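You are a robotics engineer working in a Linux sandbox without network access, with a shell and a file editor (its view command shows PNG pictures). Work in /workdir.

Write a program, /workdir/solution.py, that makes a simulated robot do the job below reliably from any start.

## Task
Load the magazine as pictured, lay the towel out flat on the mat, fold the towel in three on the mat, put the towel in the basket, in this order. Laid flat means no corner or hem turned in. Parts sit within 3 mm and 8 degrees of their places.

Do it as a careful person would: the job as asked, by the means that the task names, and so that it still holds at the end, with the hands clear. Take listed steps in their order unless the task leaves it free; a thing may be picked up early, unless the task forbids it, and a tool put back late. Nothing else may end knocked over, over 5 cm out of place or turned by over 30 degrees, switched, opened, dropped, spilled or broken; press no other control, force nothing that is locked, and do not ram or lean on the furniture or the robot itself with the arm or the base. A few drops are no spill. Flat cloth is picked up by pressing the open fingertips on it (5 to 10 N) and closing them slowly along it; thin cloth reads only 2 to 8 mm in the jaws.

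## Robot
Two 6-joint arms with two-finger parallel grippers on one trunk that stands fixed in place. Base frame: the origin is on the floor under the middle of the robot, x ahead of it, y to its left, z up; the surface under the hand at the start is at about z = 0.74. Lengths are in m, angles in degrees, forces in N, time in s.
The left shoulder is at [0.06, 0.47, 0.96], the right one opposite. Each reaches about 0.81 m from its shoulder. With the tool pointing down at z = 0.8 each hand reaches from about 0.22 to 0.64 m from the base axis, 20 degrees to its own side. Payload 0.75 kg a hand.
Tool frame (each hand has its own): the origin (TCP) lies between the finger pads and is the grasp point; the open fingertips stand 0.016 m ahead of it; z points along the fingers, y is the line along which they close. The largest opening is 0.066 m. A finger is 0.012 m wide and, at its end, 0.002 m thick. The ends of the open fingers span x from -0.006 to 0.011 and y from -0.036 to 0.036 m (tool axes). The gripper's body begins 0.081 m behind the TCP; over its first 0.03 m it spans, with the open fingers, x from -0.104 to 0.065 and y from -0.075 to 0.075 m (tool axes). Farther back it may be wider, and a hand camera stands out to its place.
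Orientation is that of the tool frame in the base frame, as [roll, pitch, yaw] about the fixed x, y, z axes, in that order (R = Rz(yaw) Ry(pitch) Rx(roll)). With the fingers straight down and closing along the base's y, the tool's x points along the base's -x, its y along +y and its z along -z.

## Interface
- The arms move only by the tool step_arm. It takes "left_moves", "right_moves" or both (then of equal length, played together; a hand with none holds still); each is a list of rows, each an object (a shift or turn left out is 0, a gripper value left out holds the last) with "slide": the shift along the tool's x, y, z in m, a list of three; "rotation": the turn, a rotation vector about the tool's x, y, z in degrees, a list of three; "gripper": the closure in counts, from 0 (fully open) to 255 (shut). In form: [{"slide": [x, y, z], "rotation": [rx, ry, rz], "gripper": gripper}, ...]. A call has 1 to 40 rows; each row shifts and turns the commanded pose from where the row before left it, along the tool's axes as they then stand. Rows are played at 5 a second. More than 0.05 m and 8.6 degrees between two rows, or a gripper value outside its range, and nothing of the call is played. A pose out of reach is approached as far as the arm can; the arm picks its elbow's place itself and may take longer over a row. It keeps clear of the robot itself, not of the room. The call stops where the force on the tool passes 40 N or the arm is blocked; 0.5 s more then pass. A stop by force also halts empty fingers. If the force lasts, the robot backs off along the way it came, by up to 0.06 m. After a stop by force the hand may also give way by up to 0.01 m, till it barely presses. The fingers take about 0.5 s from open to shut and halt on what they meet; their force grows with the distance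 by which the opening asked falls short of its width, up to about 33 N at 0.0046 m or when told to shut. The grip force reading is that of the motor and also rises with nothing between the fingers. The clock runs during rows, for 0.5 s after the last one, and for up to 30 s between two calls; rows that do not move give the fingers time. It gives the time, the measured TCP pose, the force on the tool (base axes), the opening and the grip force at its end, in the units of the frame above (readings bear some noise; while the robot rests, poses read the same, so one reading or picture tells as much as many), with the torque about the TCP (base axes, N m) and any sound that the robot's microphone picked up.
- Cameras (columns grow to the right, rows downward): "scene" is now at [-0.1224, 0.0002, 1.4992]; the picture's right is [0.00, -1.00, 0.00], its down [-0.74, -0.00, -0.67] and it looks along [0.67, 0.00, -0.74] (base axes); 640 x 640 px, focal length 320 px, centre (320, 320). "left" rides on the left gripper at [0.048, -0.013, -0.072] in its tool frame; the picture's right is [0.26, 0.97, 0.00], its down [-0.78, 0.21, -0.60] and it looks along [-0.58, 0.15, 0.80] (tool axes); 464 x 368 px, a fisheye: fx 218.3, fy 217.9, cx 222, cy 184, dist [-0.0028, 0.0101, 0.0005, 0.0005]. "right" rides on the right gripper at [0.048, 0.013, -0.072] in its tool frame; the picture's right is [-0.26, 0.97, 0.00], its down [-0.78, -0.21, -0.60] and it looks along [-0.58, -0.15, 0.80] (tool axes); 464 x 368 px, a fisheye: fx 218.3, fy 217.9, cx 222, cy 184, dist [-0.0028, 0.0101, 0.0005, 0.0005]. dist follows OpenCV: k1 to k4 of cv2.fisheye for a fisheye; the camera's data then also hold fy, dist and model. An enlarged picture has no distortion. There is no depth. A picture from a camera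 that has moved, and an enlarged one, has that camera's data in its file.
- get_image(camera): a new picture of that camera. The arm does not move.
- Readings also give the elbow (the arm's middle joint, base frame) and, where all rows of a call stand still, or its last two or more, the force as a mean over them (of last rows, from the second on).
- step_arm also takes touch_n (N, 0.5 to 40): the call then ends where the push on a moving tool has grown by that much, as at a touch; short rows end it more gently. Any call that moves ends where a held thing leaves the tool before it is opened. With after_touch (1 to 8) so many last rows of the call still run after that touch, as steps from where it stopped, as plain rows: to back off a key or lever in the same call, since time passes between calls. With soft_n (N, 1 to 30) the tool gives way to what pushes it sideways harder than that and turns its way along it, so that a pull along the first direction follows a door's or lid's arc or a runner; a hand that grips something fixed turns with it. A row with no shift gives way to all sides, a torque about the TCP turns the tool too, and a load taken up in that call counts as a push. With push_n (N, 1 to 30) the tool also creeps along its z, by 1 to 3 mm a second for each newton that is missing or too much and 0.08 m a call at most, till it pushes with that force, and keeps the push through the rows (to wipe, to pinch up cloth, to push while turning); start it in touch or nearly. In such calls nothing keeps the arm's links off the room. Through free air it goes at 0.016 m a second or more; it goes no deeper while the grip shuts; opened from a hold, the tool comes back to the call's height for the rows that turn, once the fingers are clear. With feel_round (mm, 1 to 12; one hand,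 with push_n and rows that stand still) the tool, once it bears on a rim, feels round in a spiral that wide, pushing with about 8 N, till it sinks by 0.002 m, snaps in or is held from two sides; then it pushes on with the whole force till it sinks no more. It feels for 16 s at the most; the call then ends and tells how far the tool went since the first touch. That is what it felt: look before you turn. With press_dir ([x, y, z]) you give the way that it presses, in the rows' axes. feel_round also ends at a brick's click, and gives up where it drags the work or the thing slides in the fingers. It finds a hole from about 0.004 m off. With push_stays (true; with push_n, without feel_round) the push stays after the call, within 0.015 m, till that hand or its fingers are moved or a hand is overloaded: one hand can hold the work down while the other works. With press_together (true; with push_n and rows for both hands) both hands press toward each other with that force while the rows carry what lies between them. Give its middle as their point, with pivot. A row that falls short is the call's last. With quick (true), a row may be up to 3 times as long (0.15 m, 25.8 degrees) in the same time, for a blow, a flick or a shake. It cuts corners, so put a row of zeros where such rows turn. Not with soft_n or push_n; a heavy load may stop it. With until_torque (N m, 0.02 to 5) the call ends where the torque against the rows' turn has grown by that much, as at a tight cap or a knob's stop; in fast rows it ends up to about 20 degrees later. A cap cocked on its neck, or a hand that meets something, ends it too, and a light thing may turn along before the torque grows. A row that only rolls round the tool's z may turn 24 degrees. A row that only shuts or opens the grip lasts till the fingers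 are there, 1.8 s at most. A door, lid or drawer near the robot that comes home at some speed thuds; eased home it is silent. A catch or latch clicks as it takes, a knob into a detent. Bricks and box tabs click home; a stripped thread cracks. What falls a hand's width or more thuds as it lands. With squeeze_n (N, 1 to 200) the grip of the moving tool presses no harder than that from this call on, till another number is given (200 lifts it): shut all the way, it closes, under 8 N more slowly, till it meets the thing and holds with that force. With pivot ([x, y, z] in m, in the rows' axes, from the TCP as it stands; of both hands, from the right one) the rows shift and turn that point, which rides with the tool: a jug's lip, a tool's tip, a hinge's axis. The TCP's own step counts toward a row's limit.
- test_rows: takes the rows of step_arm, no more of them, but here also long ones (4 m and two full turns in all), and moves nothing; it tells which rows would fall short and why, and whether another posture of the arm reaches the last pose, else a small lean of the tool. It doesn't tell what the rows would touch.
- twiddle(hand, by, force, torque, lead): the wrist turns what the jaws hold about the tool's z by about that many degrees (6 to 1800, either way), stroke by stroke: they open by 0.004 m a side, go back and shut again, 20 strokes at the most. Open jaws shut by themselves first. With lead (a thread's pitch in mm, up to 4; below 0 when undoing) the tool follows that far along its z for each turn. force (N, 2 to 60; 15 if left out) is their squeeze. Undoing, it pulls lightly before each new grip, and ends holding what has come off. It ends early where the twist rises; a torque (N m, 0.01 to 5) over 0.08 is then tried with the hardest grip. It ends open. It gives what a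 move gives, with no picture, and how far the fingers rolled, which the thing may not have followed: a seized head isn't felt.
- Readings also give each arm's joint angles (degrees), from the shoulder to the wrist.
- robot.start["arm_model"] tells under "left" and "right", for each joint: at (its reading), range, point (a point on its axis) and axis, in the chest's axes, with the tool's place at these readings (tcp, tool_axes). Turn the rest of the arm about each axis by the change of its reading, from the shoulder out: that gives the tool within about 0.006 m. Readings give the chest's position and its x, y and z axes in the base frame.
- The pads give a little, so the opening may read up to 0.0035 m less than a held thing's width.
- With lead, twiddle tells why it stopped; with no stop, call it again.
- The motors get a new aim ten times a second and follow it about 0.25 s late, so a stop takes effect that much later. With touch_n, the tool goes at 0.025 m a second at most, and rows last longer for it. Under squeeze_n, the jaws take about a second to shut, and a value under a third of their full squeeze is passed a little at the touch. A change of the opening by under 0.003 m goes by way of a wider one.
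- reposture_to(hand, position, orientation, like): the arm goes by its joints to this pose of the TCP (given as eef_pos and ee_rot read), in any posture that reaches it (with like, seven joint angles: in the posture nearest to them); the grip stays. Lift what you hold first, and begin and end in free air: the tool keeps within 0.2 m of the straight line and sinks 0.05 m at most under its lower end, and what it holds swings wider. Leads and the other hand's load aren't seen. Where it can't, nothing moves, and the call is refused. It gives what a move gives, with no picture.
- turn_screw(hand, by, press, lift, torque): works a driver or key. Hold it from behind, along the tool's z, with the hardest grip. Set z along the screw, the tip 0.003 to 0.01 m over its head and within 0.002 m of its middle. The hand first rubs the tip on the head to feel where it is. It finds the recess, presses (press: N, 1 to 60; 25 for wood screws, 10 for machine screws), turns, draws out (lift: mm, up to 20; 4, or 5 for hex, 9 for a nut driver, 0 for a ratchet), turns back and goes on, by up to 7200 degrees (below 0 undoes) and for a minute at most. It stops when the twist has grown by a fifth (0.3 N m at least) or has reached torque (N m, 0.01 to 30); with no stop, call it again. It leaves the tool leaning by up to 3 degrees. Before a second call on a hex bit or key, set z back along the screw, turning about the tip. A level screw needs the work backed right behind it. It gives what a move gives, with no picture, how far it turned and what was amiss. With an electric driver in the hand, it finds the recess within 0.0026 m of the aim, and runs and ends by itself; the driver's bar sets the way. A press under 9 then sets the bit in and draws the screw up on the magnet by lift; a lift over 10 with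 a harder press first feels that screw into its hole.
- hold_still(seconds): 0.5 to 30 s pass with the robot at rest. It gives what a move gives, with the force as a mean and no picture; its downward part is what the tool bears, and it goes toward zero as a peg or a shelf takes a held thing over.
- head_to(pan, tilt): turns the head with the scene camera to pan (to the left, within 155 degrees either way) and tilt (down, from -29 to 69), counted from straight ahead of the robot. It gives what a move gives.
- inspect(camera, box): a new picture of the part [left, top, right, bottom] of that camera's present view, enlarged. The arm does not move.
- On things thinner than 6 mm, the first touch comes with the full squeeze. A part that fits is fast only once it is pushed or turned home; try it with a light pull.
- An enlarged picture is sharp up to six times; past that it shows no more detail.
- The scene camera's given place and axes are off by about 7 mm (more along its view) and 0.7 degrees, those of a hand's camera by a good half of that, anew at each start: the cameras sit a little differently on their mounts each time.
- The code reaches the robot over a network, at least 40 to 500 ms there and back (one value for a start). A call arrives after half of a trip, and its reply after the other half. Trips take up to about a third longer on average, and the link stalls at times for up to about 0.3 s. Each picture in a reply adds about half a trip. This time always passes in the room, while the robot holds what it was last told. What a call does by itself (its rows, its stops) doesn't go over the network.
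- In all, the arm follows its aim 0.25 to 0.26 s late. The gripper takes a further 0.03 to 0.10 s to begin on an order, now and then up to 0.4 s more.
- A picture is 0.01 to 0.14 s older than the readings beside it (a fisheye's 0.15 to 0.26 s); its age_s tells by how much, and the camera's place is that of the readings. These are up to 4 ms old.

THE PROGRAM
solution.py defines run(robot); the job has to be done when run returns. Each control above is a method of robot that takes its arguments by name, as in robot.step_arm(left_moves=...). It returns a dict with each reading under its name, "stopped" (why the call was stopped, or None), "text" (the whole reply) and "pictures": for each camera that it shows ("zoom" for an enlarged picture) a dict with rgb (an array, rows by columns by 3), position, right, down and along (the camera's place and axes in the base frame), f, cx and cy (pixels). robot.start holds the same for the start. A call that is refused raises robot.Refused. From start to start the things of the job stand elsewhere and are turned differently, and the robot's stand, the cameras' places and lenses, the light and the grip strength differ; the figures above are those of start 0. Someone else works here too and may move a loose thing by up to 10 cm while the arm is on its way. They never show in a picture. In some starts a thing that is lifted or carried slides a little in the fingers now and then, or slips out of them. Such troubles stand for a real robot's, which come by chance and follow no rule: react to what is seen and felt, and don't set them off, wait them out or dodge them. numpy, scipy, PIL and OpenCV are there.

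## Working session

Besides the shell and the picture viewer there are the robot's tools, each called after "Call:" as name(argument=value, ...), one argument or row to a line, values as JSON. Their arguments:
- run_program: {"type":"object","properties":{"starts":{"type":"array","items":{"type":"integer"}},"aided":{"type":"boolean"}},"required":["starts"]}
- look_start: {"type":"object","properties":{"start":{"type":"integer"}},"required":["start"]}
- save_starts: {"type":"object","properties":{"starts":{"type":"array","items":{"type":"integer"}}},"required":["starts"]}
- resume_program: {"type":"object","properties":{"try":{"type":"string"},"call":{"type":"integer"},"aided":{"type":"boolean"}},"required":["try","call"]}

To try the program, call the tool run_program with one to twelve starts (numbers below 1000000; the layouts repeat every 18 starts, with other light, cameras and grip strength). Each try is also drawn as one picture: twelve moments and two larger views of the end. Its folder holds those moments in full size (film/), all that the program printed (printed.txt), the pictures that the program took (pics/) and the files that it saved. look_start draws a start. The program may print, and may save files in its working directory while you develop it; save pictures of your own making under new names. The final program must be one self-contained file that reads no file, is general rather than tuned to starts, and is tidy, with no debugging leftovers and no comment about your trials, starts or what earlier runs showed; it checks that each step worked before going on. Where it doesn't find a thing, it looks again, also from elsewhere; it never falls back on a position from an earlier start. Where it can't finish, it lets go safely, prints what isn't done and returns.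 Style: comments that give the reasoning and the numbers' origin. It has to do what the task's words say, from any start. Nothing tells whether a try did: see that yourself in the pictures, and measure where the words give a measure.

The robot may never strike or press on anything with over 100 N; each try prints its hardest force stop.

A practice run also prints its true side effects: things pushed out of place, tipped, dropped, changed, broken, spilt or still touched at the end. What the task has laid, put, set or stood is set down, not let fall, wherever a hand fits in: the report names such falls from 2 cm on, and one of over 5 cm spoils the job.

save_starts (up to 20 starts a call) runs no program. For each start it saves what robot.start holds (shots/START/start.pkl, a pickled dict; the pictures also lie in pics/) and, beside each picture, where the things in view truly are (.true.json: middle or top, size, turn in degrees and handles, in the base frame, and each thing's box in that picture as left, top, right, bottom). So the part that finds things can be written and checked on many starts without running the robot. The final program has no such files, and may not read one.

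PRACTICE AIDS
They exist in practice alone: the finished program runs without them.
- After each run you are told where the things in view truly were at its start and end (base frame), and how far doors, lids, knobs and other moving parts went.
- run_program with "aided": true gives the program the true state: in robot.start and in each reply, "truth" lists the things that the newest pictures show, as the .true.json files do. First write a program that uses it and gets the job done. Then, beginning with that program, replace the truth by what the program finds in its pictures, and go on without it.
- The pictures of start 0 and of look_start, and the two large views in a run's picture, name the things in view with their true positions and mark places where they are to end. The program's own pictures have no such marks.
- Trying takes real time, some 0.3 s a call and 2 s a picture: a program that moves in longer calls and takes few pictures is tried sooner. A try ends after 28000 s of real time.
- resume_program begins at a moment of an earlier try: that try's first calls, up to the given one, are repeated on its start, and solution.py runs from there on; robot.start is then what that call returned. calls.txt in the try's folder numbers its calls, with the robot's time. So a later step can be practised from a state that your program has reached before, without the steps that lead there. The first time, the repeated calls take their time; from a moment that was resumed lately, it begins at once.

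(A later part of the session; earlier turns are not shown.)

```bash
cd /workdir && cat src/e_magazine.py
```

```text
# ----------------------------------------------------------------------------
# Loading the magazine
# ----------------------------------------------------------------------------

# A tip is a short cylinder under a dome; the cover is a clear disc with a yellow rim and hub.
TIP_RADIUS, TIP_SHANK = 0.008, 0.015
TIP_HEIGHT = TIP_SHANK + TIP_RADIUS
KINDS = "plain", "coated"
COVER_RADIUS, HUB_RADIUS, HUB_HEIGHT, HOLE_RADIUS = 0.062, 0.0172, 0.020, 0.0057


def tip_outline(base, axis, eye):
    """Points and outward normals of a tip's outline as seen from `eye`, for one or many bases.
    The first 9 are on the dome, the next 9 on the foot, the last 6 on the sides."""
    base = np.asarray(base, float)[..., None, :]
    sight = unit(eye - base - TIP_SHANK / 2 * axis)
    side = unit(np.cross(axis, sight))
    angles = np.radians(np.linspace(10, 170, 9))[:, None]
    front = np.cross(side, axis) * np.where(sight @ axis < 0, -1, 1)[..., None]
    dome = np.cos(angles) * side + np.sin(angles) * np.cross(sight, side)
    foot = np.cos(angles) * side + np.sin(angles) * front
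    flanks = np.array([[-1], [1]] * 3) * side
    heights = TIP_SHANK * np.r_[[1] * 9, [0] * 9, 0.2, 0.2, 0.5, 0.5, 0.8, 0.8][:, None]
    points = base + heights * axis + TIP_RADIUS * np.concatenate([dome, foot, flanks], -2)
    return points, np.concatenate([dome, unit(np.cos(angles) * side - np.sin(angles) * np.cross(sight, side)), flanks], -2)


def tip_scores(view, bases, axis=UP):
    """How well a tip's outline fits the picture at each base, from 0 to 1: the colour must
    change across the outline all round, and be alike just outside it."""
    scale = view.f[0] / norm(bases.mean(0) - view.p)
    image = np.log(blur(view.rgb, max(0.0006 * scale, 0.7)) + 8)
    points, normals = tip_outline(bases, axis, view.p)
    pixels = view.project(points + 0.0045 * normals)
    inner, outer = (sample(image, view.project(points + step * normals)) for step in (-0.0015, 0.0015))
    step, beyond = norm(inner - outer), norm(sample(image, pixels) - outer)
    return (np.clip((step - beyond) / 0.25, -0.5, 1) * view.inside(pixels)).mean(-1)


def tip_kind(view, base, axis=UP):
    points = base + np.linspace(0.3, 0.9, 7)[:, None] * TIP_HEIGHT * axis
    r, g, b = sample(blur(view.rgb, 1.5), view.project(points)).mean(0)
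    return "plain" if r > 1.35 * b else "coated"


def hidden_pixels(view, room, cover):
    """Mask of the picture's parts that show the magazine, the card or the cover's hub."""
    magazine, card = room.magazine, room.card
    plate = Rectangle(at_height(magazine.centre, PLATE_Z), magazine.yaw, [PLATE_SIDE] * 2).corners()
    circle = np.array([direction(a) for a in range(0, 360, 20)])
    foot = card.corners()[:2]
    solids = [np.vstack([plate, plate - 0.008 * UP]),
              np.vstack([magazine.centre + 0.06 * circle + z * UP for z in (-0.012, 0.011)]),
              np.vstack([foot, foot + CARD_HEIGHT * (UP + np.tan(CARD_LEAN) * card.axes[0])])]
    if cover is not None:
        solids.append(np.vstack([cover + HUB_RADIUS * circle + z * UP for z in (0, HUB_HEIGHT)]))
    mask = np.zeros(view.rgb.shape[:2], np.uint8)
    for solid in solids:
        cv2.fillConvexPoly(mask, cv2.convexHull(np.round(view.project(solid)).astype(np.int32)), 1)
    return mask


def find_tips(view, centre, half, hidden=None, least=0.66):
    """The upright tips on a square of the table that score at least so much, best first.
    None is sought wholly within the mask `hidden`."""
    plan = Plan(centre, half, 0.002)
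    bases = plan.grid(TABLE_Z)
    scores = tip_scores(view, bases.reshape(-1, 3)).reshape(plan.size, -1).astype(np.float32)
    if hidden is not None:
        scores[np.all([sample(hidden, view.project(bases + z * UP)) for z in (0, TIP_SHANK)], axis=0)] = 0
    tips = []
    while scores.max() > least:
        cell = cv2.minMaxLoc(scores)[3]
        tips.append(Part(plan.points(cell, TABLE_Z), tip_kind(view, plan.points(cell, TABLE_Z))))
        cv2.circle(scores, cell, 7, 0, -1)
    return tips


def fit_tip(view, near):
    """The tip, upright or fallen, whose outline fits best near a point; None if none does."""
    middles = Plan(near, 0.018, 0.0015).grid(0).reshape(-1, 3)
    best = 0.66, None
    for axis in [UP] + [direction(angle) for angle in range(0, 360, 10)]:
        bases = middles + TABLE_Z * UP + (0 if axis is UP else TIP_RADIUS * UP - TIP_HEIGHT / 2 * axis)
        scores = tip_scores(view, bases, axis)
        if scores.max() > best[0]:
            # With 36 ways to lie, one may well beat the upright outline narrowly.
            best = scores.max() + 0.05 * (axis is UP), Part(bases[scores.argmax()], tip_kind(view, bases[scores.argmax()], axis), axis)
    return best[1]


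def filled_cups(view, magazine):
    """The cups that hold a tip of their kind. Against the light disc, copper has 5 times as much
    red as blue and a black cup as much; a coated tip has 0.85 times as much, a blue cup 0.4."""
    image, ring = blur(view.rgb, 0.8), np.array([direction(a) for a in range(0, 360, 30)])
    domes = magazine.cups[:, None] + np.vstack([0.002 * ring[::3], 0.0045 * ring]) + (TIP_HEIGHT - 0.004) * UP
    r, _, b = (np.median(sample(image, view.project(domes)), axis=1)
               / np.median(sample(image, view.project(magazine.centre + 0.024 * ring)), axis=0)).T
    return set(np.flatnonzero(r > np.where(magazine.blue, 0.66, 2.5) * b))


def yellowness(rgb):
    r, g, b = np.moveaxis(blur(rgb, 0.8), -1, 0)
    return np.clip((np.minimum(r, 1.3 * g) - b) / (r + b + 30) - 2 * np.maximum(r - 1.5 * g, 0) / (r + 30), 0, 1)


def find_cover(view, centre, half, z=TABLE_Z):
    """The middle of the cover's underside on a level square, by its yellow rim and hub, or None."""
    plan = Plan(centre, half, 0.001)
    yellow = yellowness(view.rgb)
    radius = norm(np.dstack(np.meshgrid(*[np.arange(-70, 71) * plan.cell] * 2)))

    def mean(height, inner, outer):
        ring = ((radius >= inner) & (radius < outer)).astype(np.float32)
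        return cv2.filter2D(plan.draw(view, z + height, yellow), -1, ring / ring.sum())

    rim = mean(0.003, COVER_RADIUS - 0.0015, COVER_RADIUS + 0.0015) - mean(0.003, COVER_RADIUS + 0.005, COVER_RADIUS + 0.008)
    _, score, _, cell = cv2.minMaxLoc(np.minimum(rim, mean(HUB_HEIGHT, 0.007, 0.013)))
    return plan.points(cell, z) if score > 0.08 else None


YAWS = np.arange(-150, 91, 15)      # what the left wrist reaches all over its side


class Part:
    """A loose part: a plain or a coated tip, or the cover. Its axis points away from its foot."""

    def __init__(self, foot, kind, axis=UP):
        self.foot, self.kind, self.axis, self.is_tip, self.fallen = foot, kind, axis, kind != "cover", axis is not UP
        self.radius, self.height = (TIP_RADIUS, TIP_HEIGHT) if self.is_tip else (HUB_RADIUS, HUB_HEIGHT)
        self.middle = foot + self.height / 2 * axis

    def grip(self, lean):
        """From the foot to the finger ends. A tip is held as low as leaves the fingers' lower
        corners over the cup's rim when it is nearly home; the hub, clear of the cover's disc."""
        return ((0.010 if self.is_tip else 0.008) + 0.006 * abs(np.sin(np.radians(lean)))) * UP

    def locate(self, view, foot, reach, held=False):
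        """The foot's place by the part's outline near `foot`, or None."""
        if self.is_tip:
            points, normals = tip_outline(foot, UP, view.p)
            used = np.r_[1:8, 10:17] if held else slice(None)       # the fingers hide the flanks
            shift, share = place_outline(view, points[used], normals[used], reach, False)
        else:
            # The hub's light top, against its hole and against the ground beyond it.
            ways = np.array([direction(heading(foot - view.p) + a) for a in range(-180, 180, 15)])
            far = ways[9:16]
            shift, share = place_outline(view, foot + HUB_HEIGHT * UP + np.vstack([HOLE_RADIUS * ways, HUB_RADIUS * far]),
                                         np.vstack([ways, -far]), reach, True)
        return foot + shift if share > 0.45 else None

    def carrying(self, magazine, goal, yaws, lean):
        """The hand's poses that carry the part to over its place: low, so that it has little
        way to fall, and round the pin."""
        centre = magazine.centre
        distance, first = norm((self.foot - centre)[:2]), heading(self.foot - centre)
        # 1 cm over standing tips; then 7 mm over those in their cups, or over the pin.
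        low = max(TABLE_Z + TIP_HEIGHT + 0.010, self.foot[2] + 0.015)
        high, rise = (CUP_FLOOR_Z + TIP_HEIGHT + 0.007, 0.09) if self.is_tip else (PIN_Z + 0.007, 0.09)
        feet = [at_height(self.foot, low)]
        if distance > rise + (0.03 if self.is_tip else 0.07):
            feet.append(at_height(centre + (rise + (0.02 if self.is_tip else 0.06)) * direction(first), low))
        if not self.is_tip:
            feet.append(at_height(feet[-1], CUP_FLOOR_Z + TIP_HEIGHT))
        feet.append(at_height(centre + min(distance, rise) * direction(first), high))
        swing = wrap(heading(goal - centre) - first)
        if self.is_tip and abs(swing) > 60:
            feet.append(at_height(centre + 0.055 * direction(first + swing / 2), high))
        feet = np.array(feet + [at_height(goal, high)])
        way = np.r_[0, np.cumsum(norm(np.diff(feet, axis=0)) + 1e-6)]
        return [(foot + self.grip(lean), pointing(np.interp(gone, [0, way[-1]], yaws), lean)) for foot, gone in zip(feet, way)]


def fit_cup(view, cup, R):
    """A cup's place by those edges that a hand over it, with axes R, leaves in sight; or None."""
    ways = np.array([direction(heading(R[:, 0]) + a) for a in range(-66, 67, 11)] * 2)
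    outward = np.repeat([1, -1], 13)
    points = cup + np.repeat([CUP_OUTER, CUP_INNER], 13)[:, None] * ways
    # A wall that faces the camera is bounded by its foot, any other by its rim.
    points[:, 2] = np.where(np.sum((view.p - points) * ways, 1) * outward > 0, CUP_FLOOR_Z + 0.0005, CUP_RIM_Z - 0.001)
    shift, share = place_outline(view, points, outward[:, None] * ways, 0.006, True)
    return cup + shift if share > 0.6 else None


class Loader:
    """Loads the magazine with the left hand as its card shows: the plain (copper) tips into
    the black cups, the coated (grey) ones into the blue cups, then the cover onto the pin."""

    def __init__(self, rig, room):
        self.rig, self.room, self.arm, self.magazine = rig, room, rig.left, room.magazine
        self.filled, self.tips, self.cover = set(), [], None
        self.shifts = []            # where the hand's camera saw cups, against the head's
        self.failures = []          # (foot, yaw) of the attempts that came to nothing

    def free_cups(self, kind):
        """Farthest first: the near ones leave most freedom for tips that are awkward to take."""
        cups = [k for k in range(CUP_COUNT) if k not in self.filled and self.magazine.blue[k] == (kind == "coated")]
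        return sorted(cups, key=lambda k: -norm(self.magazine.cups[k] - self.arm.shoulder))

    def note_obstacles(self):
        feet = [tip.foot for tip in self.tips if not tip.fallen] + [self.magazine.cups[k] for k in self.filled]
        self.room.posts = [(foot, TIP_RADIUS, foot[2] + TIP_HEIGHT, TIP_RADIUS) for foot in feet]
        self.room.posts += [(tip.middle, 0.014, TABLE_Z + 2 * TIP_RADIUS, TIP_RADIUS) for tip in self.tips if tip.fallen]
        if self.cover is not None:
            foot = self.cover.foot
            self.room.posts += [(foot, HUB_RADIUS, foot[2] + HUB_HEIGHT, 0), (foot, COVER_RADIUS + 0.002, foot[2] + 0.006, 0)]

    def views(self):
        """Pictures, each with the square of the table that is searched in it: the head's of the
        parts' side, the hand's from over the magazine and from the left, the head's of the mat."""
        rig, arm, mat = self.rig, self.arm, self.room.mat
        withdraw(rig, self.room, arm)
        middle = mat.centre + [0.02, 0.42, 0]
        yield rig.look_over(middle, 0.32), middle, 0.36
        for offset, yaw, target, half in (([0, 0, 0.15], 0, [0.08, 0.02, 0], 0.12), ([-0.08, 0.2, 0.2], -60, [-0.05, 0.1, 0], 0.22)):
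            p, target = self.magazine.centre + offset, self.magazine.centre + target
            travel(rig, self.room, arm, p, arm.leaned_out(p, pointing(yaw, 22)), MAX_OPENING)
            yield rig.close_up(arm, target, half + 0.04), target, half
        withdraw(rig, self.room, arm)
        yield rig.look_over(mat.centre, 0.2), mat.centre, 0.2

    def survey(self):
        """Find the loose parts anew, in as many views as it takes, and see which cups are filled."""
        plate, found = Rectangle(self.magazine.centre, self.magazine.yaw, [PLATE_SIDE] * 2), []

        def new(tip):
            return tip and plate.outside(tip.foot) > 0.004 and all(norm((tip.middle - other.middle)[:2]) > 0.014 for other in found)

        def complete():
            self.tips = [tip for kind in KINDS for tip in [tip for tip in found if tip.kind == kind][:len(self.free_cups(kind))]]
            self.note_obstacles()
            return len(self.tips) + len(self.filled) == CUP_COUNT

        for index, (view, middle, half) in enumerate(self.views()):
            if index == 0:
                cover = find_cover(view, middle, 0.4)
                self.cover = None if cover is None else Part(cover, "cover")
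                self.filled = filled_cups(view, self.magazine)
            hidden = hidden_pixels(view, self.room, cover)
            found += [tip for tip in find_tips(view, middle, half, hidden) if new(tip)]
            if not complete():
                # A fallen tip still fits an upright outline in part.
                for guess in [tip for tip in find_tips(view, middle, half, hidden, 0.35) if new(tip)][:8]:
                    found += filter(new, [fit_tip(view, guess.foot)])
            if complete():
                return

    def stances(self, part, foot, lean, spare):
        """The yaws, each with a cost, at which the hand fits round the part at this foot."""
        arm, p, outward = self.arm, foot + part.grip(lean), heading(foot - self.arm.shoulder)
        found = []
        for yaw in YAWS:
            R = pointing(yaw, lean)
            if all(arm.reaches(p + step, R) for step in (0.008 * direction(outward), 0.035 * UP)):
                free = self.room.clearance(p, R, 2 * part.radius + spare, skip=part.foot)
                if free > 0.002:
                    # Narrow gaps count against a yaw, and so does a nearly straight wrist, which turns wildly.
                    straight = max(15 - np.degrees(abs(arm.solve(p, R)[4])), 0)
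                    failed = sum(norm(foot - other) < 0.01 and abs(yaw - tried) < 20 for other, tried in self.failures)
                    found.append((abs(wrap(yaw - outward)) + 8000 * max(0.008 - free, 0) + 5 * straight + 80 * failed, yaw))
        return found

    def plan(self, part, goal):
        """The hand's yaws at the part and at its place, and its lean, which has to be the same at
        both; None if there are none. Upright fingers that face away from the shoulder are best."""
        for lean in sorted(range(-24, 37, 4), key=lambda lean: abs(lean) + 10 * (lean < 0)):
            places = self.stances(part, goal, lean, 0.008)
            picks = self.stances(part, part.foot, lean, 0.014) if places else []
            pairs = sorted((cost + other + abs(pick - place) / 2, pick, place) for cost, pick in picks for other, place in places)
            for _, *yaws in pairs[:8]:
                joints = self.arm.solve(part.foot + part.grip(lean), pointing(yaws[0], lean))
                if self.room.passable(self.arm, joints, part.carrying(self.magazine, goal, yaws, lean), 2 * part.radius, part.foot):
                    return yaws, lean
        return None

    def holds(self, part):
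        """The jaws read up to 3.5 mm less than what they hold (robot's data)."""
        return abs(self.arm.opening - 2 * part.radius + 0.0015) < 0.003

    def descend(self, p, R, opening):
        """Come down to a pose within a millimetre or two, by correcting 12 mm over it."""
        rig, arm = self.rig, self.arm
        rig.go(arm, p + 0.012 * UP, R, speed=0.06, opening=opening)
        rig.correct(arm)
        rig.go(arm, p, speed=0.04)
        if abs((arm.pose()[0] - p)[2]) > 0.0015:
            # The first correction can overshoot; the second starts from a settled arm.
            rig.correct(arm)
            rig.go(arm, p + 0.012 * UP, speed=0.06)
            rig.go(arm, p, speed=0.04)

    def pick(self, part, yaw, lean):
        """Look at the part from just over it, take it and lift it 15 mm. Returns its foot in
        the tool's axes, or None if it is not there or not held."""
        rig, arm, grip = self.rig, self.arm, part.grip(lean)
        travel(rig, self.room, arm, part.foot + (part.height + 0.014) * UP, pointing(yaw, lean), min(2 * part.radius + 0.028, MAX_OPENING))
        view = rig.close_up(arm, part.foot + 0.01 * UP, part.radius + 0.022)
        if part.is_tip:
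            seen = [tip.foot for tip in find_tips(view, part.foot, 0.012) if tip.kind == part.kind]
            foot = part.locate(view, seen[0], 0.002) if seen else None
        else:
            foot = part.locate(view, part.foot, 0.01)
        if foot is None:
            return None
        part.foot = foot
        self.descend(foot + grip, pointing(yaw, lean), 2 * part.radius + 0.014)
        p, R = arm.pose()
        held = R.T @ (foot - p) * [1, 0, 1]         # the jaws centre it between them
        rig.grip(arm, 0.0, rest=3)
        if self.holds(part):
            rig.go(arm, foot + grip + 0.015 * UP, speed=0.08, rest=1)
            p, R = arm.pose()
            seen = part.locate(rig.close_up(arm, p + R @ held + 0.01 * UP, part.radius + 0.022), p + R @ held, 0.005, held=True)
            if self.holds(part):
                return held if seen is None else R.T @ (seen - p)
        self.let_go(part)
        return None

    def let_go(self, part):
        rig, arm = self.rig, self.arm
        above = arm.aim()[0] + 0.025 * UP
        rig.grip(arm, 2 * part.radius + 0.009, rest=1)
        # The robot stops once when it notices that the part stays behind.
        if rig.go(arm, above, speed=0.06):
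            rig.go(arm, above, speed=0.06)

    def insert(self, part, held, goal, mouth):
        """Lower the held part's foot through the height `mouth` to `goal`; True once it is in."""
        rig, arm = self.rig, self.arm
        hand = goal - arm.aim()[1] @ held
        # A part that has caught stays at the mouth; one that is halfway is as good as in.
        slack = min((mouth - goal[2]) / 2, 0.006)

        def short_by(z):
            p, R = arm.pose()
            return (p + R @ held)[2] - z

        for z in (mouth + 0.011, mouth + 0.003):
            rig.go(arm, hand + (z - goal[2]) * UP, speed=0.04)
            rig.correct(arm)
        # In steps of about 1 cm, so that a part that has caught is pressed with a few newtons only.
        for z in np.linspace(mouth, goal[2], int(round((mouth - goal[2]) / 0.012)) + 1)[1:]:
            if rig.go(arm, hand + (z - goal[2]) * UP, speed=0.025) or short_by(z) > slack:
                rig.take(rig.robot.step_arm(left_moves=[{"slide": [0.0, 0.0, 0.0]}] * 3, push_n=8, feel_round=4,
                                            press_dir=(arm.tcp[1].T @ -UP).tolist()))
                rig.anchor(arm)
                break
        return short_by(goal[2]) < slack

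    def move(self, part, goal, yaws, lean):
        """Take a part to its place; True if it was let go there."""
        rig, arm = self.rig, self.arm
        self.failures.append((part.foot, yaws[0]))      # of no account once the part has left that place
        held = self.pick(part, yaws[0], lean)
        if held is None:
            return False
        path = part.carrying(self.magazine, goal, yaws, lean)
        stopped = rig.move({arm: path}, speed=0.15, rest=1)
        for _ in range(3):
            if stopped or not self.holds(part):
                break
            if part.is_tip:
                cup = fit_cup(rig.close_up(arm, goal + 0.02 * UP, 0.032), goal, arm.pose()[1])
                if cup is not None:
                    self.shifts.append(cup - goal)
            shift = self.shifts[-1] if part.is_tip and cup is not None else np.median(self.shifts or [np.zeros(3)], axis=0)
            # A tip goes as deep as leaves the fingers over the rim; the last millimetres it settles by itself.
            spare = max(0.0015 + (part.grip(lean) + path[-1][1] @ held)[2], 0.0005) if part.is_tip else 0
            if self.insert(part, held, goal + shift + spare * UP, CUP_RIM_Z if part.is_tip else PIN_Z):
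                arrived = self.holds(part)
                self.let_go(part)
                return arrived
            stopped = rig.move({arm: path[-1:]}, speed=0.05, rest=1)
        if self.holds(part):
            # It would not go in: back to where it stood, to be taken anew.
            rig.move({arm: path[::-1] + [(part.foot - path[0][1] @ held, path[0][1])]}, speed=0.06)
        self.let_go(part)
        return False

    def rightings(self, tip):
        """Ways to set a fallen tip on its foot, as the hand's poses where it takes it and lets go.
        The hand leans over the dome, and then as far the other way as its housing allows; the
        last few degrees the tip rights itself. Failing that, it is turned to lie more handily."""
        p, towards = at_height(tip.foot + 0.009 * tip.axis, TABLE_Z + 0.0065), heading(self.arm.shoulder - tip.foot)
        for first, last in ((48, -38), (-38, 48), (42, -28), (-28, 42)):
            R = pointing(heading(-np.sign(first) * tip.axis), first)
            for yaw in sorted(YAWS, key=lambda yaw: abs(wrap(yaw - yaw_of(R)))):
                change = pointing(yaw, last) @ R.T
                low = (change @ (tip.foot - p))[2] - TIP_RADIUS * norm((change @ tip.axis)[:2])
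                yield (p, R), (at_height(p, TABLE_Z + 0.001 - low), change @ R)
        for lean in (0, 16):
            for flip in (0, 180):
                yield (p, pointing(heading(tip.axis) + flip, lean)), (p + 0.001 * UP, pointing(towards + flip, lean))

    def stand_up(self, tip):
        """Look at a tip that seems fallen from above, and set it on its foot.
        Returns True if it turns out to stand already."""
        rig, arm, middle, index = self.rig, self.arm, tip.middle, self.tips.index(tip)
        over = at_height(middle, TABLE_Z + 0.05)
        travel(rig, self.room, arm, over, arm.leaned_out(over, pointing(heading(over - arm.shoulder))), 0.05)
        tip = fit_tip(rig.close_up(arm, middle, 0.045), middle)
        if tip and not tip.fallen:
            self.tips[index] = tip
            self.note_obstacles()
            return True
        for first, last in self.rightings(tip) if tip else ():
            poses = [raised(first, 0.035), first, raised(first, 0.035), raised(last, 0.035), last]
            if arm.reaches(*poses[0]) and self.room.passable(arm, arm.solve(*poses[0]), poses, 0.026, middle):
                travel(rig, self.room, arm, *poses[0], 0.03)
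                self.descend(*first, 0.03)
                rig.grip(arm, 0.0, rest=3)
                if self.holds(tip):
                    rig.move({arm: poses[2:4]}, speed=0.08)
                    self.descend(*last, None)
                self.let_go(tip)
                break
        return False

    def load_one(self, kind):
        """Put a tip into one of the free cups. Returns whether all is still as it was surveyed."""
        tips = sorted((tip for tip in self.tips if tip.kind == kind), key=lambda tip: -norm(tip.foot - self.arm.shoulder))
        jobs = ((tip, k, self.plan(tip, self.magazine.cups[k])) for k in self.free_cups(kind) for tip in tips if not tip.fallen)
        tip, k, plan = next((job for job in jobs if job[2]), (None, None, None))
        if plan and self.move(tip, self.magazine.cups[k], *plan):
            self.filled.add(k)
            self.tips.remove(tip)
            self.note_obstacles()
            return True
        fallen = [tip for tip in tips if tip.fallen]
        return bool(fallen) and not plan and self.stand_up(fallen[0])

    def load(self):
        """Fill the cups kind by kind, till the head sees them all filled."""
        for _ in range(12):
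            self.survey()
            if len(self.filled) == CUP_COUNT:
                return
            try:
                for kind in KINDS:
                    while self.free_cups(kind) and self.load_one(kind):
                        pass
                    if self.free_cups(kind):
                        break
            except Trouble as trouble:
                print("Trying again, as %s." % trouble)
        raise Trouble("not all tips are in the magazine")

    def close(self):
        """Put the cover on, and see that it lies on the post."""
        goal = at_height(self.magazine.centre, POST_Z)
        for _ in range(4):
            plan = self.cover and self.plan(self.cover, goal)
            try:
                if plan and self.move(self.cover, goal, *plan):
                    self.cover.foot = goal
                    self.note_obstacles()
            except Trouble as trouble:
                print("Trying again, as %s." % trouble)
            withdraw(self.rig, self.room, self.arm)
            seen = find_cover(self.rig.look_over(goal, 0.1), goal, 0.09, POST_Z)
            if seen is not None and norm(seen - goal) < 0.005:
                return
            self.survey()
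        raise Trouble("the cover is not on the magazine")

    def run(self):
        self.load()
        self.close()
```

```bash
cd /workdir && cat src/b_arm.py src/f_towel.py
```

```text
# ----------------------------------------------------------------------------
# The arms
# ----------------------------------------------------------------------------

# All poses below are those of the point between the finger ends. In the tool's axes the
# ends stand 0.016 ahead of the TCP and span x from -0.006 to 0.011 (robot's data).
FINGER_END = np.array([0.0025, 0.0, 0.016])
CAMERA_MOUNT = np.array([0.0483, -0.0128, -0.0724])     # the left hand's; the right's is mirrored
MAX_OPENING = 0.066
ROW_TIME = 0.2


class Arm:
    """Kinematics of one arm, and the errors that lie between its readings and its true pose.

    Joint angles are in radians and signed alike for both arms, so that the tool's axes are
    Rz(a0) Ry(a1 + a2) Rz(a3) Ry(a4) Rz(a5).
    """

    def __init__(self, name, start):
        model = start["arm_model"][name]
        used = [0, 1, 3, 4, 5, 6]           # the model's third joint is a fixed dummy
        self.name, self.side = name, 1 if name == "left" else -1
        self.signs = np.array([-self.side, 1, 1, -self.side, 1, -self.side])
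        self.limits = np.sort(np.radians(np.array(model["range"])[used]) * self.signs[:, None], axis=1)
        shoulder, elbow, wrist = (np.array(model["point"][j]) for j in (1, 3, 5))
        self.shoulder = shoulder + start["chest position"]
        self.upper, self.fore = norm(elbow - shoulder), norm(wrist - elbow)
        self.hand = norm(np.array(model["tcp"]) - wrist)
        # The upper arm is cranked: it leans further than the shoulder's angle says.
        forward = direction(self.signs[0] * model["at"][0])
        self.crank = (np.arctan2((elbow - shoulder) @ forward, (elbow - shoulder)[2])
                      - np.radians(model["at"][1]))
        # Stay 12 degrees short of the stretched elbow, where small errors have no answer.
        self.limits[2, 0] = self.crank + np.radians(12)
        self.offsets = np.zeros(6)          # true minus read joint angles
        self.shift = np.zeros(3)            # the shoulder's error in the mat's frame
        self.mount = np.zeros(6)            # the camera's error on its mount (shift, turn)
        # The TCP's reading is about a millimetre off the place that is given for the camera
        # on its mount; it is brought into line with that.
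        self.bias, self.camera = np.zeros(3), View(start["pictures"][name])
        self.read(start)
        self.bias = self.tcp[0] + self.tcp[1] @ (CAMERA_MOUNT * [1, self.side, 1]) - self.camera.p
        self.read(start)
        # From here on this is the camera in the tool's axes.
        self.camera.p, self.camera.R = CAMERA_MOUNT * [1, self.side, 1] - FINGER_END, self.tcp[1].T @ self.camera.R
        self.command = self.chain(self.joints)[:2]      # the pose that the rows build on
        self.goal = self.joints + self.offsets          # the true joints last aimed for
        self.drift = np.zeros(6)            # the way each joint last moved, -1 to 1
        self.trim = np.zeros(6)             # what fine positioning has added to the command

    def read(self, reply):
        coarse = np.radians(np.delete(reply[self.name + "_joint angles"], 2)) * self.signs
        R = Rotation.from_euler("xyz", reply[self.name + "_ee_rot"], degrees=True).as_matrix()
        self.tcp = reply[self.name + "_eef_pos"] - self.bias, R
        # The pose is read more finely than the joints: one least-squares step carries that over.
        p, R_coarse, axes, points = self.chain(coarse)
        jacobian = np.vstack([np.cross(axes, p - points).T / 1e-4, axes.T / 1e-3, np.eye(6) / 1e-3])
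        error = np.r_[(self.tcp[0] - p) / 1e-4, turn_vector(R @ R_coarse.T) / 1e-3, np.zeros(6)]
        self.joints = coarse + np.linalg.lstsq(jacobian, error, rcond=None)[0]
        self.opening = reply[self.name + "_grip_width"]
        self.force = np.array(reply[self.name + "_contact_force"], float)

    def chain(self, a):
        """TCP, tool axes, and each joint's axis with a point on it."""
        waist = rot_z(a[0])
        fore = waist @ rot_y(a[1] + a[2])
        rolled = fore @ rot_z(a[3])
        R = rolled @ rot_y(a[4]) @ rot_z(a[5])
        elbow = self.shoulder + self.upper * (waist @ rot_y(a[1] + self.crank))[:, 2]
        wrist = elbow + self.fore * fore[:, 2]
        axes = np.array([UP, waist[:, 1], waist[:, 1], fore[:, 2], rolled[:, 1], R[:, 2]])
        points = np.array([self.shoulder, self.shoulder, elbow, wrist, wrist, wrist])
        return wrist + self.hand * R[:, 2], R, axes, points

    def pose_of(self, true_joints):
        p, R = self.chain(true_joints)[:2]
        return p + self.shift + R @ FINGER_END, R

    def pose(self):
        """Where the finger ends truly are."""
        return self.pose_of(self.joints + self.offsets)

    def aim(self):
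        """Where the finger ends were last sent."""
        return self.pose_of(self.goal)

    def solve(self, p, R, near=None):
        """True joints for a pose. The wrist's posture is the one nearest to `near`;
        without it, the one with the forearm rolled least."""
        reach = np.asarray(p, float) - R @ FINGER_END - self.hand * R[:, 2] - self.shift - self.shoulder
        cosine = (reach @ reach - self.upper ** 2 - self.fore ** 2) / (2 * self.upper * self.fore)
        if abs(cosine) >= 1:
            raise OutOfReach("the %s arm is too short" % self.name)
        bend = np.arccos(cosine)
        lean = (np.arctan2(norm(reach[:2]), reach[2])
                - np.arctan2(self.fore * np.sin(bend), self.upper + self.fore * cosine))
        waist = np.arctan2(reach[1], reach[0])
        W = (rot_z(waist) @ rot_y(lean + bend)).T @ R
        a = np.array([waist, lean - self.crank, bend + self.crank, np.arctan2(W[1, 2], W[0, 2]),
                      np.arccos(np.clip(W[2, 2], -1, 1)), np.arctan2(W[2, 1], -W[2, 0])])
        both = a, wrap(a * [1, 1, 1, 1, -1, 1] + [0, 0, 0, np.pi, 0, np.pi], 2 * np.pi)
        if near is None:
            a = min(both, key=lambda b: abs(b[3]))
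        else:
            a = min((near + wrap(b - near, 2 * np.pi) for b in both), key=lambda b: norm(b - near))
        # A few degrees are kept free for the friction allowance; the shoulder sags towards its end.
        margin = np.radians([4, 1, 0, 4, 4, 4])
        if np.any(a - self.offsets < self.limits[:, 0] + margin) or np.any(a - self.offsets > self.limits[:, 1] - margin):
            raise OutOfReach("a joint of the %s arm is at its end" % self.name)
        return a

    def reaches(self, p, R):
        try:
            self.solve(p, R)
        except OutOfReach:
            return False
        return True

    def leaned_out(self, p, R, most=50):
        """R with the fingers leaned away from the shoulder just enough to reach p, or None.
        1 cm of reach is kept in hand for corrections."""
        outward = unit(at_height(p - self.shoulder, 0))
        for lean in range(0, most + 1, 2):
            leaned = turn(np.radians(lean) * np.cross(outward, UP)) @ R
            if self.reaches(p + 0.01 * outward, leaned):
                return leaned
        return None

    def lag(self, a, drift):
        """Command minus resting angle for joints that have moved the way `drift` says.

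        A joint sags under the weight beyond it (link masses estimated from the arm's size) and
        sticks within a band that grows with that load. The degrees below are a linear fit of
        the resting errors to that torque and the direction of approach.
        """
        p, R, axes, points = self.chain(a)
        weights = [(0.8, (points[1] + points[2]) / 2), (0.7, (points[2] + points[3]) / 2), (0.9, p - 0.13 * R[:, 2])]
        load = np.array([sum(9.81 * mass * (axes[j] @ np.cross(points[j] - centre, UP))
                             for mass, centre in weights[min(max(j, 1), 3) - 1:]) for j in range(6)])
        middle = np.array([0, -0.09, -0.34, 0, 0.05, 0]) - [0, 0.183, 0, 2.0, 0.7, 0] * load
        band = np.array([0.15, 0.5, 0.37, 0.05, 0.17, 0.15]) + [0, 0.085, 0, 0, 0, 0] * np.abs(load)
        return np.radians(middle + drift * band)

    def command_for(self, true_joints, drift):
        """The TCP command that brings the arm to rest at these joints."""
        a = true_joints - self.offsets + self.lag(true_joints, drift) + self.trim
        a[2] = max(a[2], self.crank + np.radians(9))
        return self.chain(a)[:2]

    def place_camera(self, p, R, joints, errors=None):
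        """A hand camera's true place and axes from those that were read at `joints`."""
        offsets, shift, mount = errors or (self.offsets, self.shift, self.mount)
        (p0, R0), (p1, R1) = self.chain(joints)[:2], self.chain(joints + offsets)[:2]
        change = R1 @ R0.T
        return p1 + shift + change @ (p + R @ mount[:3] - p0), change @ R @ turn(mount[3:])


def rows_between(start, end, count, opening):
    """`count` equal rows that carry the commanded pose from `start` to `end`."""
    (p0, R), (p1, R1) = start, end
    spin = turn_vector(R.T @ R1) / count
    grip = {} if opening is None else {"gripper": int(np.clip(round(255 * (1 - opening / MAX_OPENING)), 0, 255))}
    rows = []
    for _ in range(count):
        # Rounded, so that a row which is meant to stand still does.
        rows.append({"slide": (R.T @ (p1 - p0) / count).round(7).tolist(), "rotation": np.degrees(spin).round(5).tolist(), **grip})
        R = R @ turn(spin)
    return rows


class Rig:
    """The robot, moved and seen in true coordinates."""

    def __init__(self, robot):
        self.robot = robot
        self.left, self.right = Arm("left", robot.start), Arm("right", robot.start)
        self.arms = (self.left, self.right)
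        self.scene = None                   # the latest whole picture of the head's camera
        self.head_fix = np.zeros(3), np.eye(3)
        self.reply = robot.start

    def other(self, arm):
        return self.right if arm is self.left else self.left

    def take(self, reply):
        self.reply = reply
        for arm in self.arms:
            arm.read(reply)
        return reply

    # --- motion ---

    def anchor(self, arm, joints=None):
        """Make the commanded pose known again, by sending the arm to where it is, or to true joints."""
        joints, arm.trim = arm.joints + arm.offsets if joints is None else joints, np.zeros(6)
        p, R = arm.command_for(joints, np.zeros(6))
        self.take(self.robot.reposture_to(
            hand=arm.name, position=p.tolist(),
            orientation=Rotation.from_matrix(R).as_euler("xyz", degrees=True).tolist(),
            like=np.insert(np.degrees((joints - arm.offsets) * arm.signs), 2, 0).tolist()))
        arm.command, arm.goal, arm.drift = (p, R), joints, np.zeros(6)

    def leg(self, arm, start, end, count, swing):
        """True joints along one leg: a straight line, or with `swing` even turns of the joints.
        A swing's end may name, third, the joints whose posture it is to have."""
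        shares = np.arange(1, count + 1) / count
        if swing:
            return [start + share * (arm.solve(*end) - start) for share in shares]
        p0, R0 = arm.pose_of(start)
        spin = turn_vector(R0.T @ end[1])
        path = [start]
        for share in shares:
            path.append(arm.solve(p0 + share * (end[0] - p0), R0 @ turn(share * spin), path[-1]))
        return path[1:]

    def move(self, paths, speed=0.2, swing=False, opening=None, rows=0, rest=0, persist=False):
        """Take arms through their waypoints (p, R) in step; returns why it stopped, or None.

        `opening` is set at the start, or evenly along the way if each leg is to last at least
        `rows`. `rest` rows stand still at the end.
        """
        tracks = {arm: [arm.goal] for arm in paths}
        for index in range(len(next(iter(paths.values())))):
            ends = {arm: path[index] for arm, path in paths.items()}
            count = max(rows, 1)
            for arm, end in ends.items():
                start = tracks[arm][-1]
                sweep = np.abs(self.leg(arm, start, end, 1 if swing else 6, swing)[-1] - start).max()
                # 7 degrees a row keep every joint within its speed.
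                count = max(count, norm(end[0] - arm.pose_of(start)[0]) / (speed * ROW_TIME), np.degrees(sweep) / 7)
            for arm, end in ends.items():
                tracks[arm] += self.leg(arm, tracks[arm][-1], end, int(np.ceil(count)), swing)
        for arm, track in tracks.items():
            if np.abs(track[-1] - track[0]).max() > np.radians(8):
                arm.trim = np.zeros(6)      # it holds only near the place where it was found
        last = len(track) - 1

        def opened(arm, k):
            if opening is None or k > (last if rows else 1):
                return None
            return arm.opening + (opening - arm.opening) * k / last if rows else opening

        return self.play([{arm: (track[min(k, last)], opened(arm, k)) for arm, track in tracks.items()}
                          for k in range(1, last + rest + 1)], persist)

    def go(self, arm, p, R=None, **options):
        return self.move({arm: [(np.asarray(p, float), arm.aim()[1] if R is None else R)]}, **options)

    def grip(self, arm, opening, rest):
        return self.play([{arm: (arm.goal, opening)}] + [{arm: (arm.goal, None)}] * rest)

    def play(self, steps, persist=False):
        """Turn steps {arm: (true joints, opening)} into rows, with an allowance for each joint's
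        friction, and play them. The robot stops whenever something slips from between the
        fingers; with `persist`, as for cloth, the rest is played all the same."""
        arms, lines = list(steps[0]), []
        now = {arm: (arm.command, arm.goal, arm.drift) for arm in arms}
        for index, step in enumerate(steps):
            following, parts = {}, 1
            for arm, (joints, _) in step.items():
                command, goal, drift = now[arm]
                # A joint counts as having turned round after a quarter of a degree.
                drift = np.clip(drift + np.degrees(joints - goal) / 0.125, -1, 1)
                target = arm.command_for(joints, drift)
                following[arm] = target, joints, drift
                parts = max(parts, norm(target[0] - command[0]) / 0.049,
                            np.degrees(norm(turn_vector(command[1].T @ target[1]))) / 8.4)
            rows = [rows_between(now[arm][0], following[arm][0], int(np.ceil(parts)), step[arm][1]) for arm in arms]
            lines += [(index, line) for line in zip(*rows)]
            now = following
        size = int(np.ceil(len(lines) / np.ceil(len(lines) / 40)))
        for first in range(0, len(lines), size):
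            call = lines[first:first + size]
            reply = self.take(self.robot.step_arm(**{arm.name + "_moves": [line[k] for _, line in call] for k, arm in enumerate(arms)}))
            reason = reply["stopped"] or next((text for key, text in reply.items() if re.search("short|out of reach", key)), None)
            if reason:
                for arm in arms:
                    self.anchor(arm)
                slip = re.search(r"row (\d+).*left the tool", reason)
                if persist and slip:
                    index = call[min(int(slip[1]), len(call)) - 1][0]
                    return self.play(steps[index + 1:] or steps[-1:], persist)
                return reason
        for arm in arms:
            arm.command, arm.goal, arm.drift = now[arm]
            # Past a straight wrist the robot may have chosen another posture.
            if np.abs(arm.joints + arm.offsets - arm.goal).max() > np.radians(15):
                log('POSTURE',arm.name,np.degrees(arm.goal).round(),np.degrees(arm.joints).round())
                arm.goal = arm.joints + arm.offsets
        return None

    def correct(self, arm):
        """Add what each joint still lacks to its command; good while they go on the same way."""
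        arm.trim += np.clip(arm.goal - arm.offsets - arm.joints, -0.01, 0.01)

    # --- pictures ---

    def _correct(self, view, arm):
        if arm is None:
            view.p, view.R = view.p + self.head_fix[0], self.head_fix[1] @ view.R
        else:
            view.raw = view.p, view.R, arm.joints
            view.p, view.R = arm.place_camera(*view.raw)
        return view

    def look(self, arm=None):
        """A whole picture from a hand's camera, or without an arm from the head's."""
        name = arm.name if arm else "scene"
        view = self._correct(View(self.robot.get_image(camera=name)["pictures"][name]), arm)
        if arm is None:
            self.scene = view
        return view

    def enlarge(self, box, arm=None):
        reply = self.robot.inspect(camera=arm.name if arm else "scene", box=[int(round(b)) for b in box])
        return self._correct(View(reply["pictures"]["zoom"]), arm)

    def look_at(self, points):
        """The head's enlarged picture of the smallest square that shows all these points."""
        pixels = self.scene.project(points)
        low, high = pixels.min(0), pixels.max(0)
        width = self.scene.rgb.shape[1]
        half = min((high - low).max() / 2, width / 2)
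        centre = np.clip((low + high) / 2, half, width - half)
        return self.enlarge([*(centre - half), *(centre + half)])

    def look_over(self, centre, half):
        """The head's enlarged picture of a level square."""
        return self.look_at(Rectangle(centre, 0, [2 * half, 2 * half]).corners())

    def close_up(self, arm, point, radius):
        """A hand's enlarged picture of the space around a point."""
        p, R = arm.pose()
        point = R.T @ (point - p)
        half = min(arm.camera.f[0] * radius / norm(point - arm.camera.p), 150)
        centre = np.clip(arm.camera.project(point), half, np.array(arm.camera.rgb.shape[1::-1]) - half)
        return self.enlarge([*(centre - half), *(centre + half)], arm)


# ----------------------------------------------------------------------------
# Seeing the towel
# ----------------------------------------------------------------------------

TOWEL_SIDE = 0.296              # measured on the mat, laid flat
CLOTH_Z = MAT_Z + 0.002
TABLE_EDGE = 0.215              # from the mat's middle towards the robot
BLUNT = 0.008                   # ripples and parallax take up to this much off a corner that lies flat
RED = 0.2                       # the towel's redness is about 0.5, that of all else near 0


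def redness(rgb):
    r, g, b = np.moveaxis(blur(rgb, 0.7), -1, 0)
    return (r - np.maximum(g, b)) / (r + 25)


class Corner:
    """A point of the towel's outline: its angle, and the two legs with their straight lengths."""

    def __init__(self, outline, index):
        self.point, self.legs, self.lengths = outline[index], [], []
        ahead = np.roll(outline, -index, 0)
        self.sides = ahead[:330], ahead[::-1][:330]
        for side in self.sides:
            # A line through the 25 mm next to the tip, extended as far as it stays within 2.5 mm.
            length = 29
            for _ in range(3):
                middle = side[4:length].mean(0)
                leg = np.linalg.svd(side[4:length] - middle, full_matrices=False)[2][0]
                leg *= np.sign(leg @ (side[length - 1] - side[0]))
                off = np.abs(np.cross(leg, side[4:] - middle)[:, 2]) > 0.0025
                straight = 4 + (off.argmax() if off.any() else len(off))
                length = max(straight, 29)
            self.legs.append(leg)
            self.lengths.append(straight * 0.001)
        self.angle = np.degrees(np.arccos(np.clip(self.legs[0] @ self.legs[1], -1, 1)))
        self.inward = unit(self.legs[0] + self.legs[1])
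        # How far along each leg the fingers that take it keep from the tip: at least half their width and 3 mm.
        self.margins, self.pointed = (0.009, 0.009), True

    def apex(self):
        """Where the two hems would meet, by their course from 25 to 80 mm off the tip."""
        middles = [side[25:80, :2].mean(0) for side in self.sides]
        ways = [np.linalg.svd(side[25:80, :2] - middle, full_matrices=False)[2][0] for side, middle in zip(self.sides, middles)]
        along = np.linalg.lstsq(np.transpose(ways), middles[1] - middles[0], rcond=None)[0][0]
        return at_height(middles[0] + along * ways[0], CLOTH_Z)

    def led_by(self, way, margins=None):
        """This corner, with the leg first that runs more nearly along `way`."""
        self.margins = margins or self.margins
        if self.legs[0] @ way < self.legs[1] @ way:
            self.legs, self.lengths = self.legs[::-1], self.lengths[::-1]
        return self

    def hem_point(self, way):
        """The hem that leaves this tip towards `way`, from 4 cm on, as if a corner were there.
        The very tip is often turned under, and says nothing of the hem's direction."""
        side, other = sorted(self.sides, key=lambda side: -side[70] @ way)
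        along = unit(side[95] - side[40])
        across = np.cross(UP, along)
        self.margins = 0, 0.009
        return self.moved(side[40], [along, across * np.sign(across @ (other[70] - side[70]))])

    def moved(self, point, legs):
        """This corner as a right angle at a place where the outline has no tip."""
        self.point, self.legs, self.angle, self.inward, self.pointed = point, legs, 90, unit(sum(legs)), False
        return self


class Cloth:
    """The towel's outline on the table, as one picture shows it: a point every millimetre."""

    def __init__(self, view, centre, half, cell=0.001):
        self.view, self.plan = view, Plan(centre, half, cell)
        plan = self.plan
        self.top = plan.draw(view, CLOTH_Z)
        red = cv2.morphologyEx((plan.draw(view, CLOTH_Z, redness(view.rgb)) > RED).astype(np.uint8), cv2.MORPH_OPEN, disc(1))
        found = outlines(red)
        self.share = cv2.contourArea(found[0]) * (plan.cell / TOWEL_SIDE) ** 2 if found else 0     # of the flat towel's area
        if self.share < 0.005:
            raise Trouble("the towel is not in sight")
        self.mask = cv2.fillPoly(np.zeros_like(red), found[:1], 1)
        self.centre = plan.points(np.argwhere(self.mask).mean(0)[::-1], CLOTH_Z)
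        points = plan.points(ndimage.gaussian_filter1d(found[0].astype(float), 1.2, axis=0, mode="wrap"), CLOTH_Z)
        way = np.r_[0, np.cumsum(norm(np.diff(points, axis=0)))]
        self.outline = np.array([np.interp(np.arange(0, way[-1], 0.001), way, c) for c in points.T]).T
        # Corners are the sharpest outward bends, judged over 12 mm to either side.
        before, after = (unit(np.roll(self.outline, k, 0) - self.outline) for k in (12, -12))
        bend = np.sum(before * after, 1) - 2 * (self.depth(self.outline + 0.006 * unit(before + after)) < 0)
        peaks = (bend > np.cos(np.radians(140))) & (bend == ndimage.maximum_filter1d(bend, 25, mode="wrap"))
        seen = view.inside(view.project(self.outline), 6) & (np.abs(self.outline - centre)[:, :2].max(1) < half - 0.005)
        self.corners = [Corner(self.outline, k) for k in np.flatnonzero(peaks & seen)]

    def depth(self, points):
        """How far points lie inside the outline; below 0 outside."""
        signed = ndimage.distance_transform_edt(self.mask) - ndimage.distance_transform_edt(1 - self.mask)
        return sample((signed * self.plan.cell).astype(np.float32), self.plan.cells(points))

    def unevenness(self, point, radius):
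        """The spread of brightness on the cloth round a point. Flat cloth is evenly lit."""
        inner = cv2.erode(self.mask, disc(4)) > 0
        near = inner & (norm(self.plan.grid(CLOTH_Z) - at_height(point, CLOTH_Z)) < radius)
        return np.log(blur(self.top[..., 0], 1.5)[near] + 10).std() if near.sum() > 20 else 1.0

    def doubt(self, corner):
        """Low for a real corner: a right angle with straight legs and flat cloth inside."""
        return abs(corner.angle - 90) / 100 + 3 * self.unevenness(corner.point, 0.04) - 3 * min(*corner.lengths, 0.05)

    def box(self):
        """The smallest rectangle round the outline. Its first axis is the one that points ahead."""
        centre, size, yaw = cv2.minAreaRect((self.outline[:, :2] * 1000).astype(np.float32))
        turns = int(round(yaw / 90))
        return Rectangle([centre[0] / 1000, centre[1] / 1000, MAT_Z], yaw - 90 * turns, np.roll(size, turns) / 1000)

    def tips(self):
        """The outline's four outermost points, as corners."""
        box = self.box()
        return [Corner(self.outline, k) for k in np.argmax(self.outline @ (box.corners() - box.centre).T, axis=0)]

    def apexes(self):
        """Where the four corners belong, and how far the cloth stays short of each."""
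        points = np.array([tip.apex() for tip in self.tips()])
        return points, cdist(points, self.outline).min(1)

    def lies_flat(self):
        """Whether all of the towel shows. A turned hem takes 3 % of the area for each centimetre;
        a turned corner hardly any, but it leaves a blunt tip."""
        points, short = self.apexes()
        return self.share > 0.955 and norm(points - np.roll(points, 1, 0)).min() > TOWEL_SIDE - 0.018 and short.max() < BLUNT

    def farthest(self, measure):
        """The corner at the outline's greatest value of a measure."""
        index = int(np.argmax(measure(self.outline)))
        near = [corner for corner in self.corners if norm(corner.point - self.outline[index]) < 0.012]
        return near[0] if near else Corner(self.outline, index)
```

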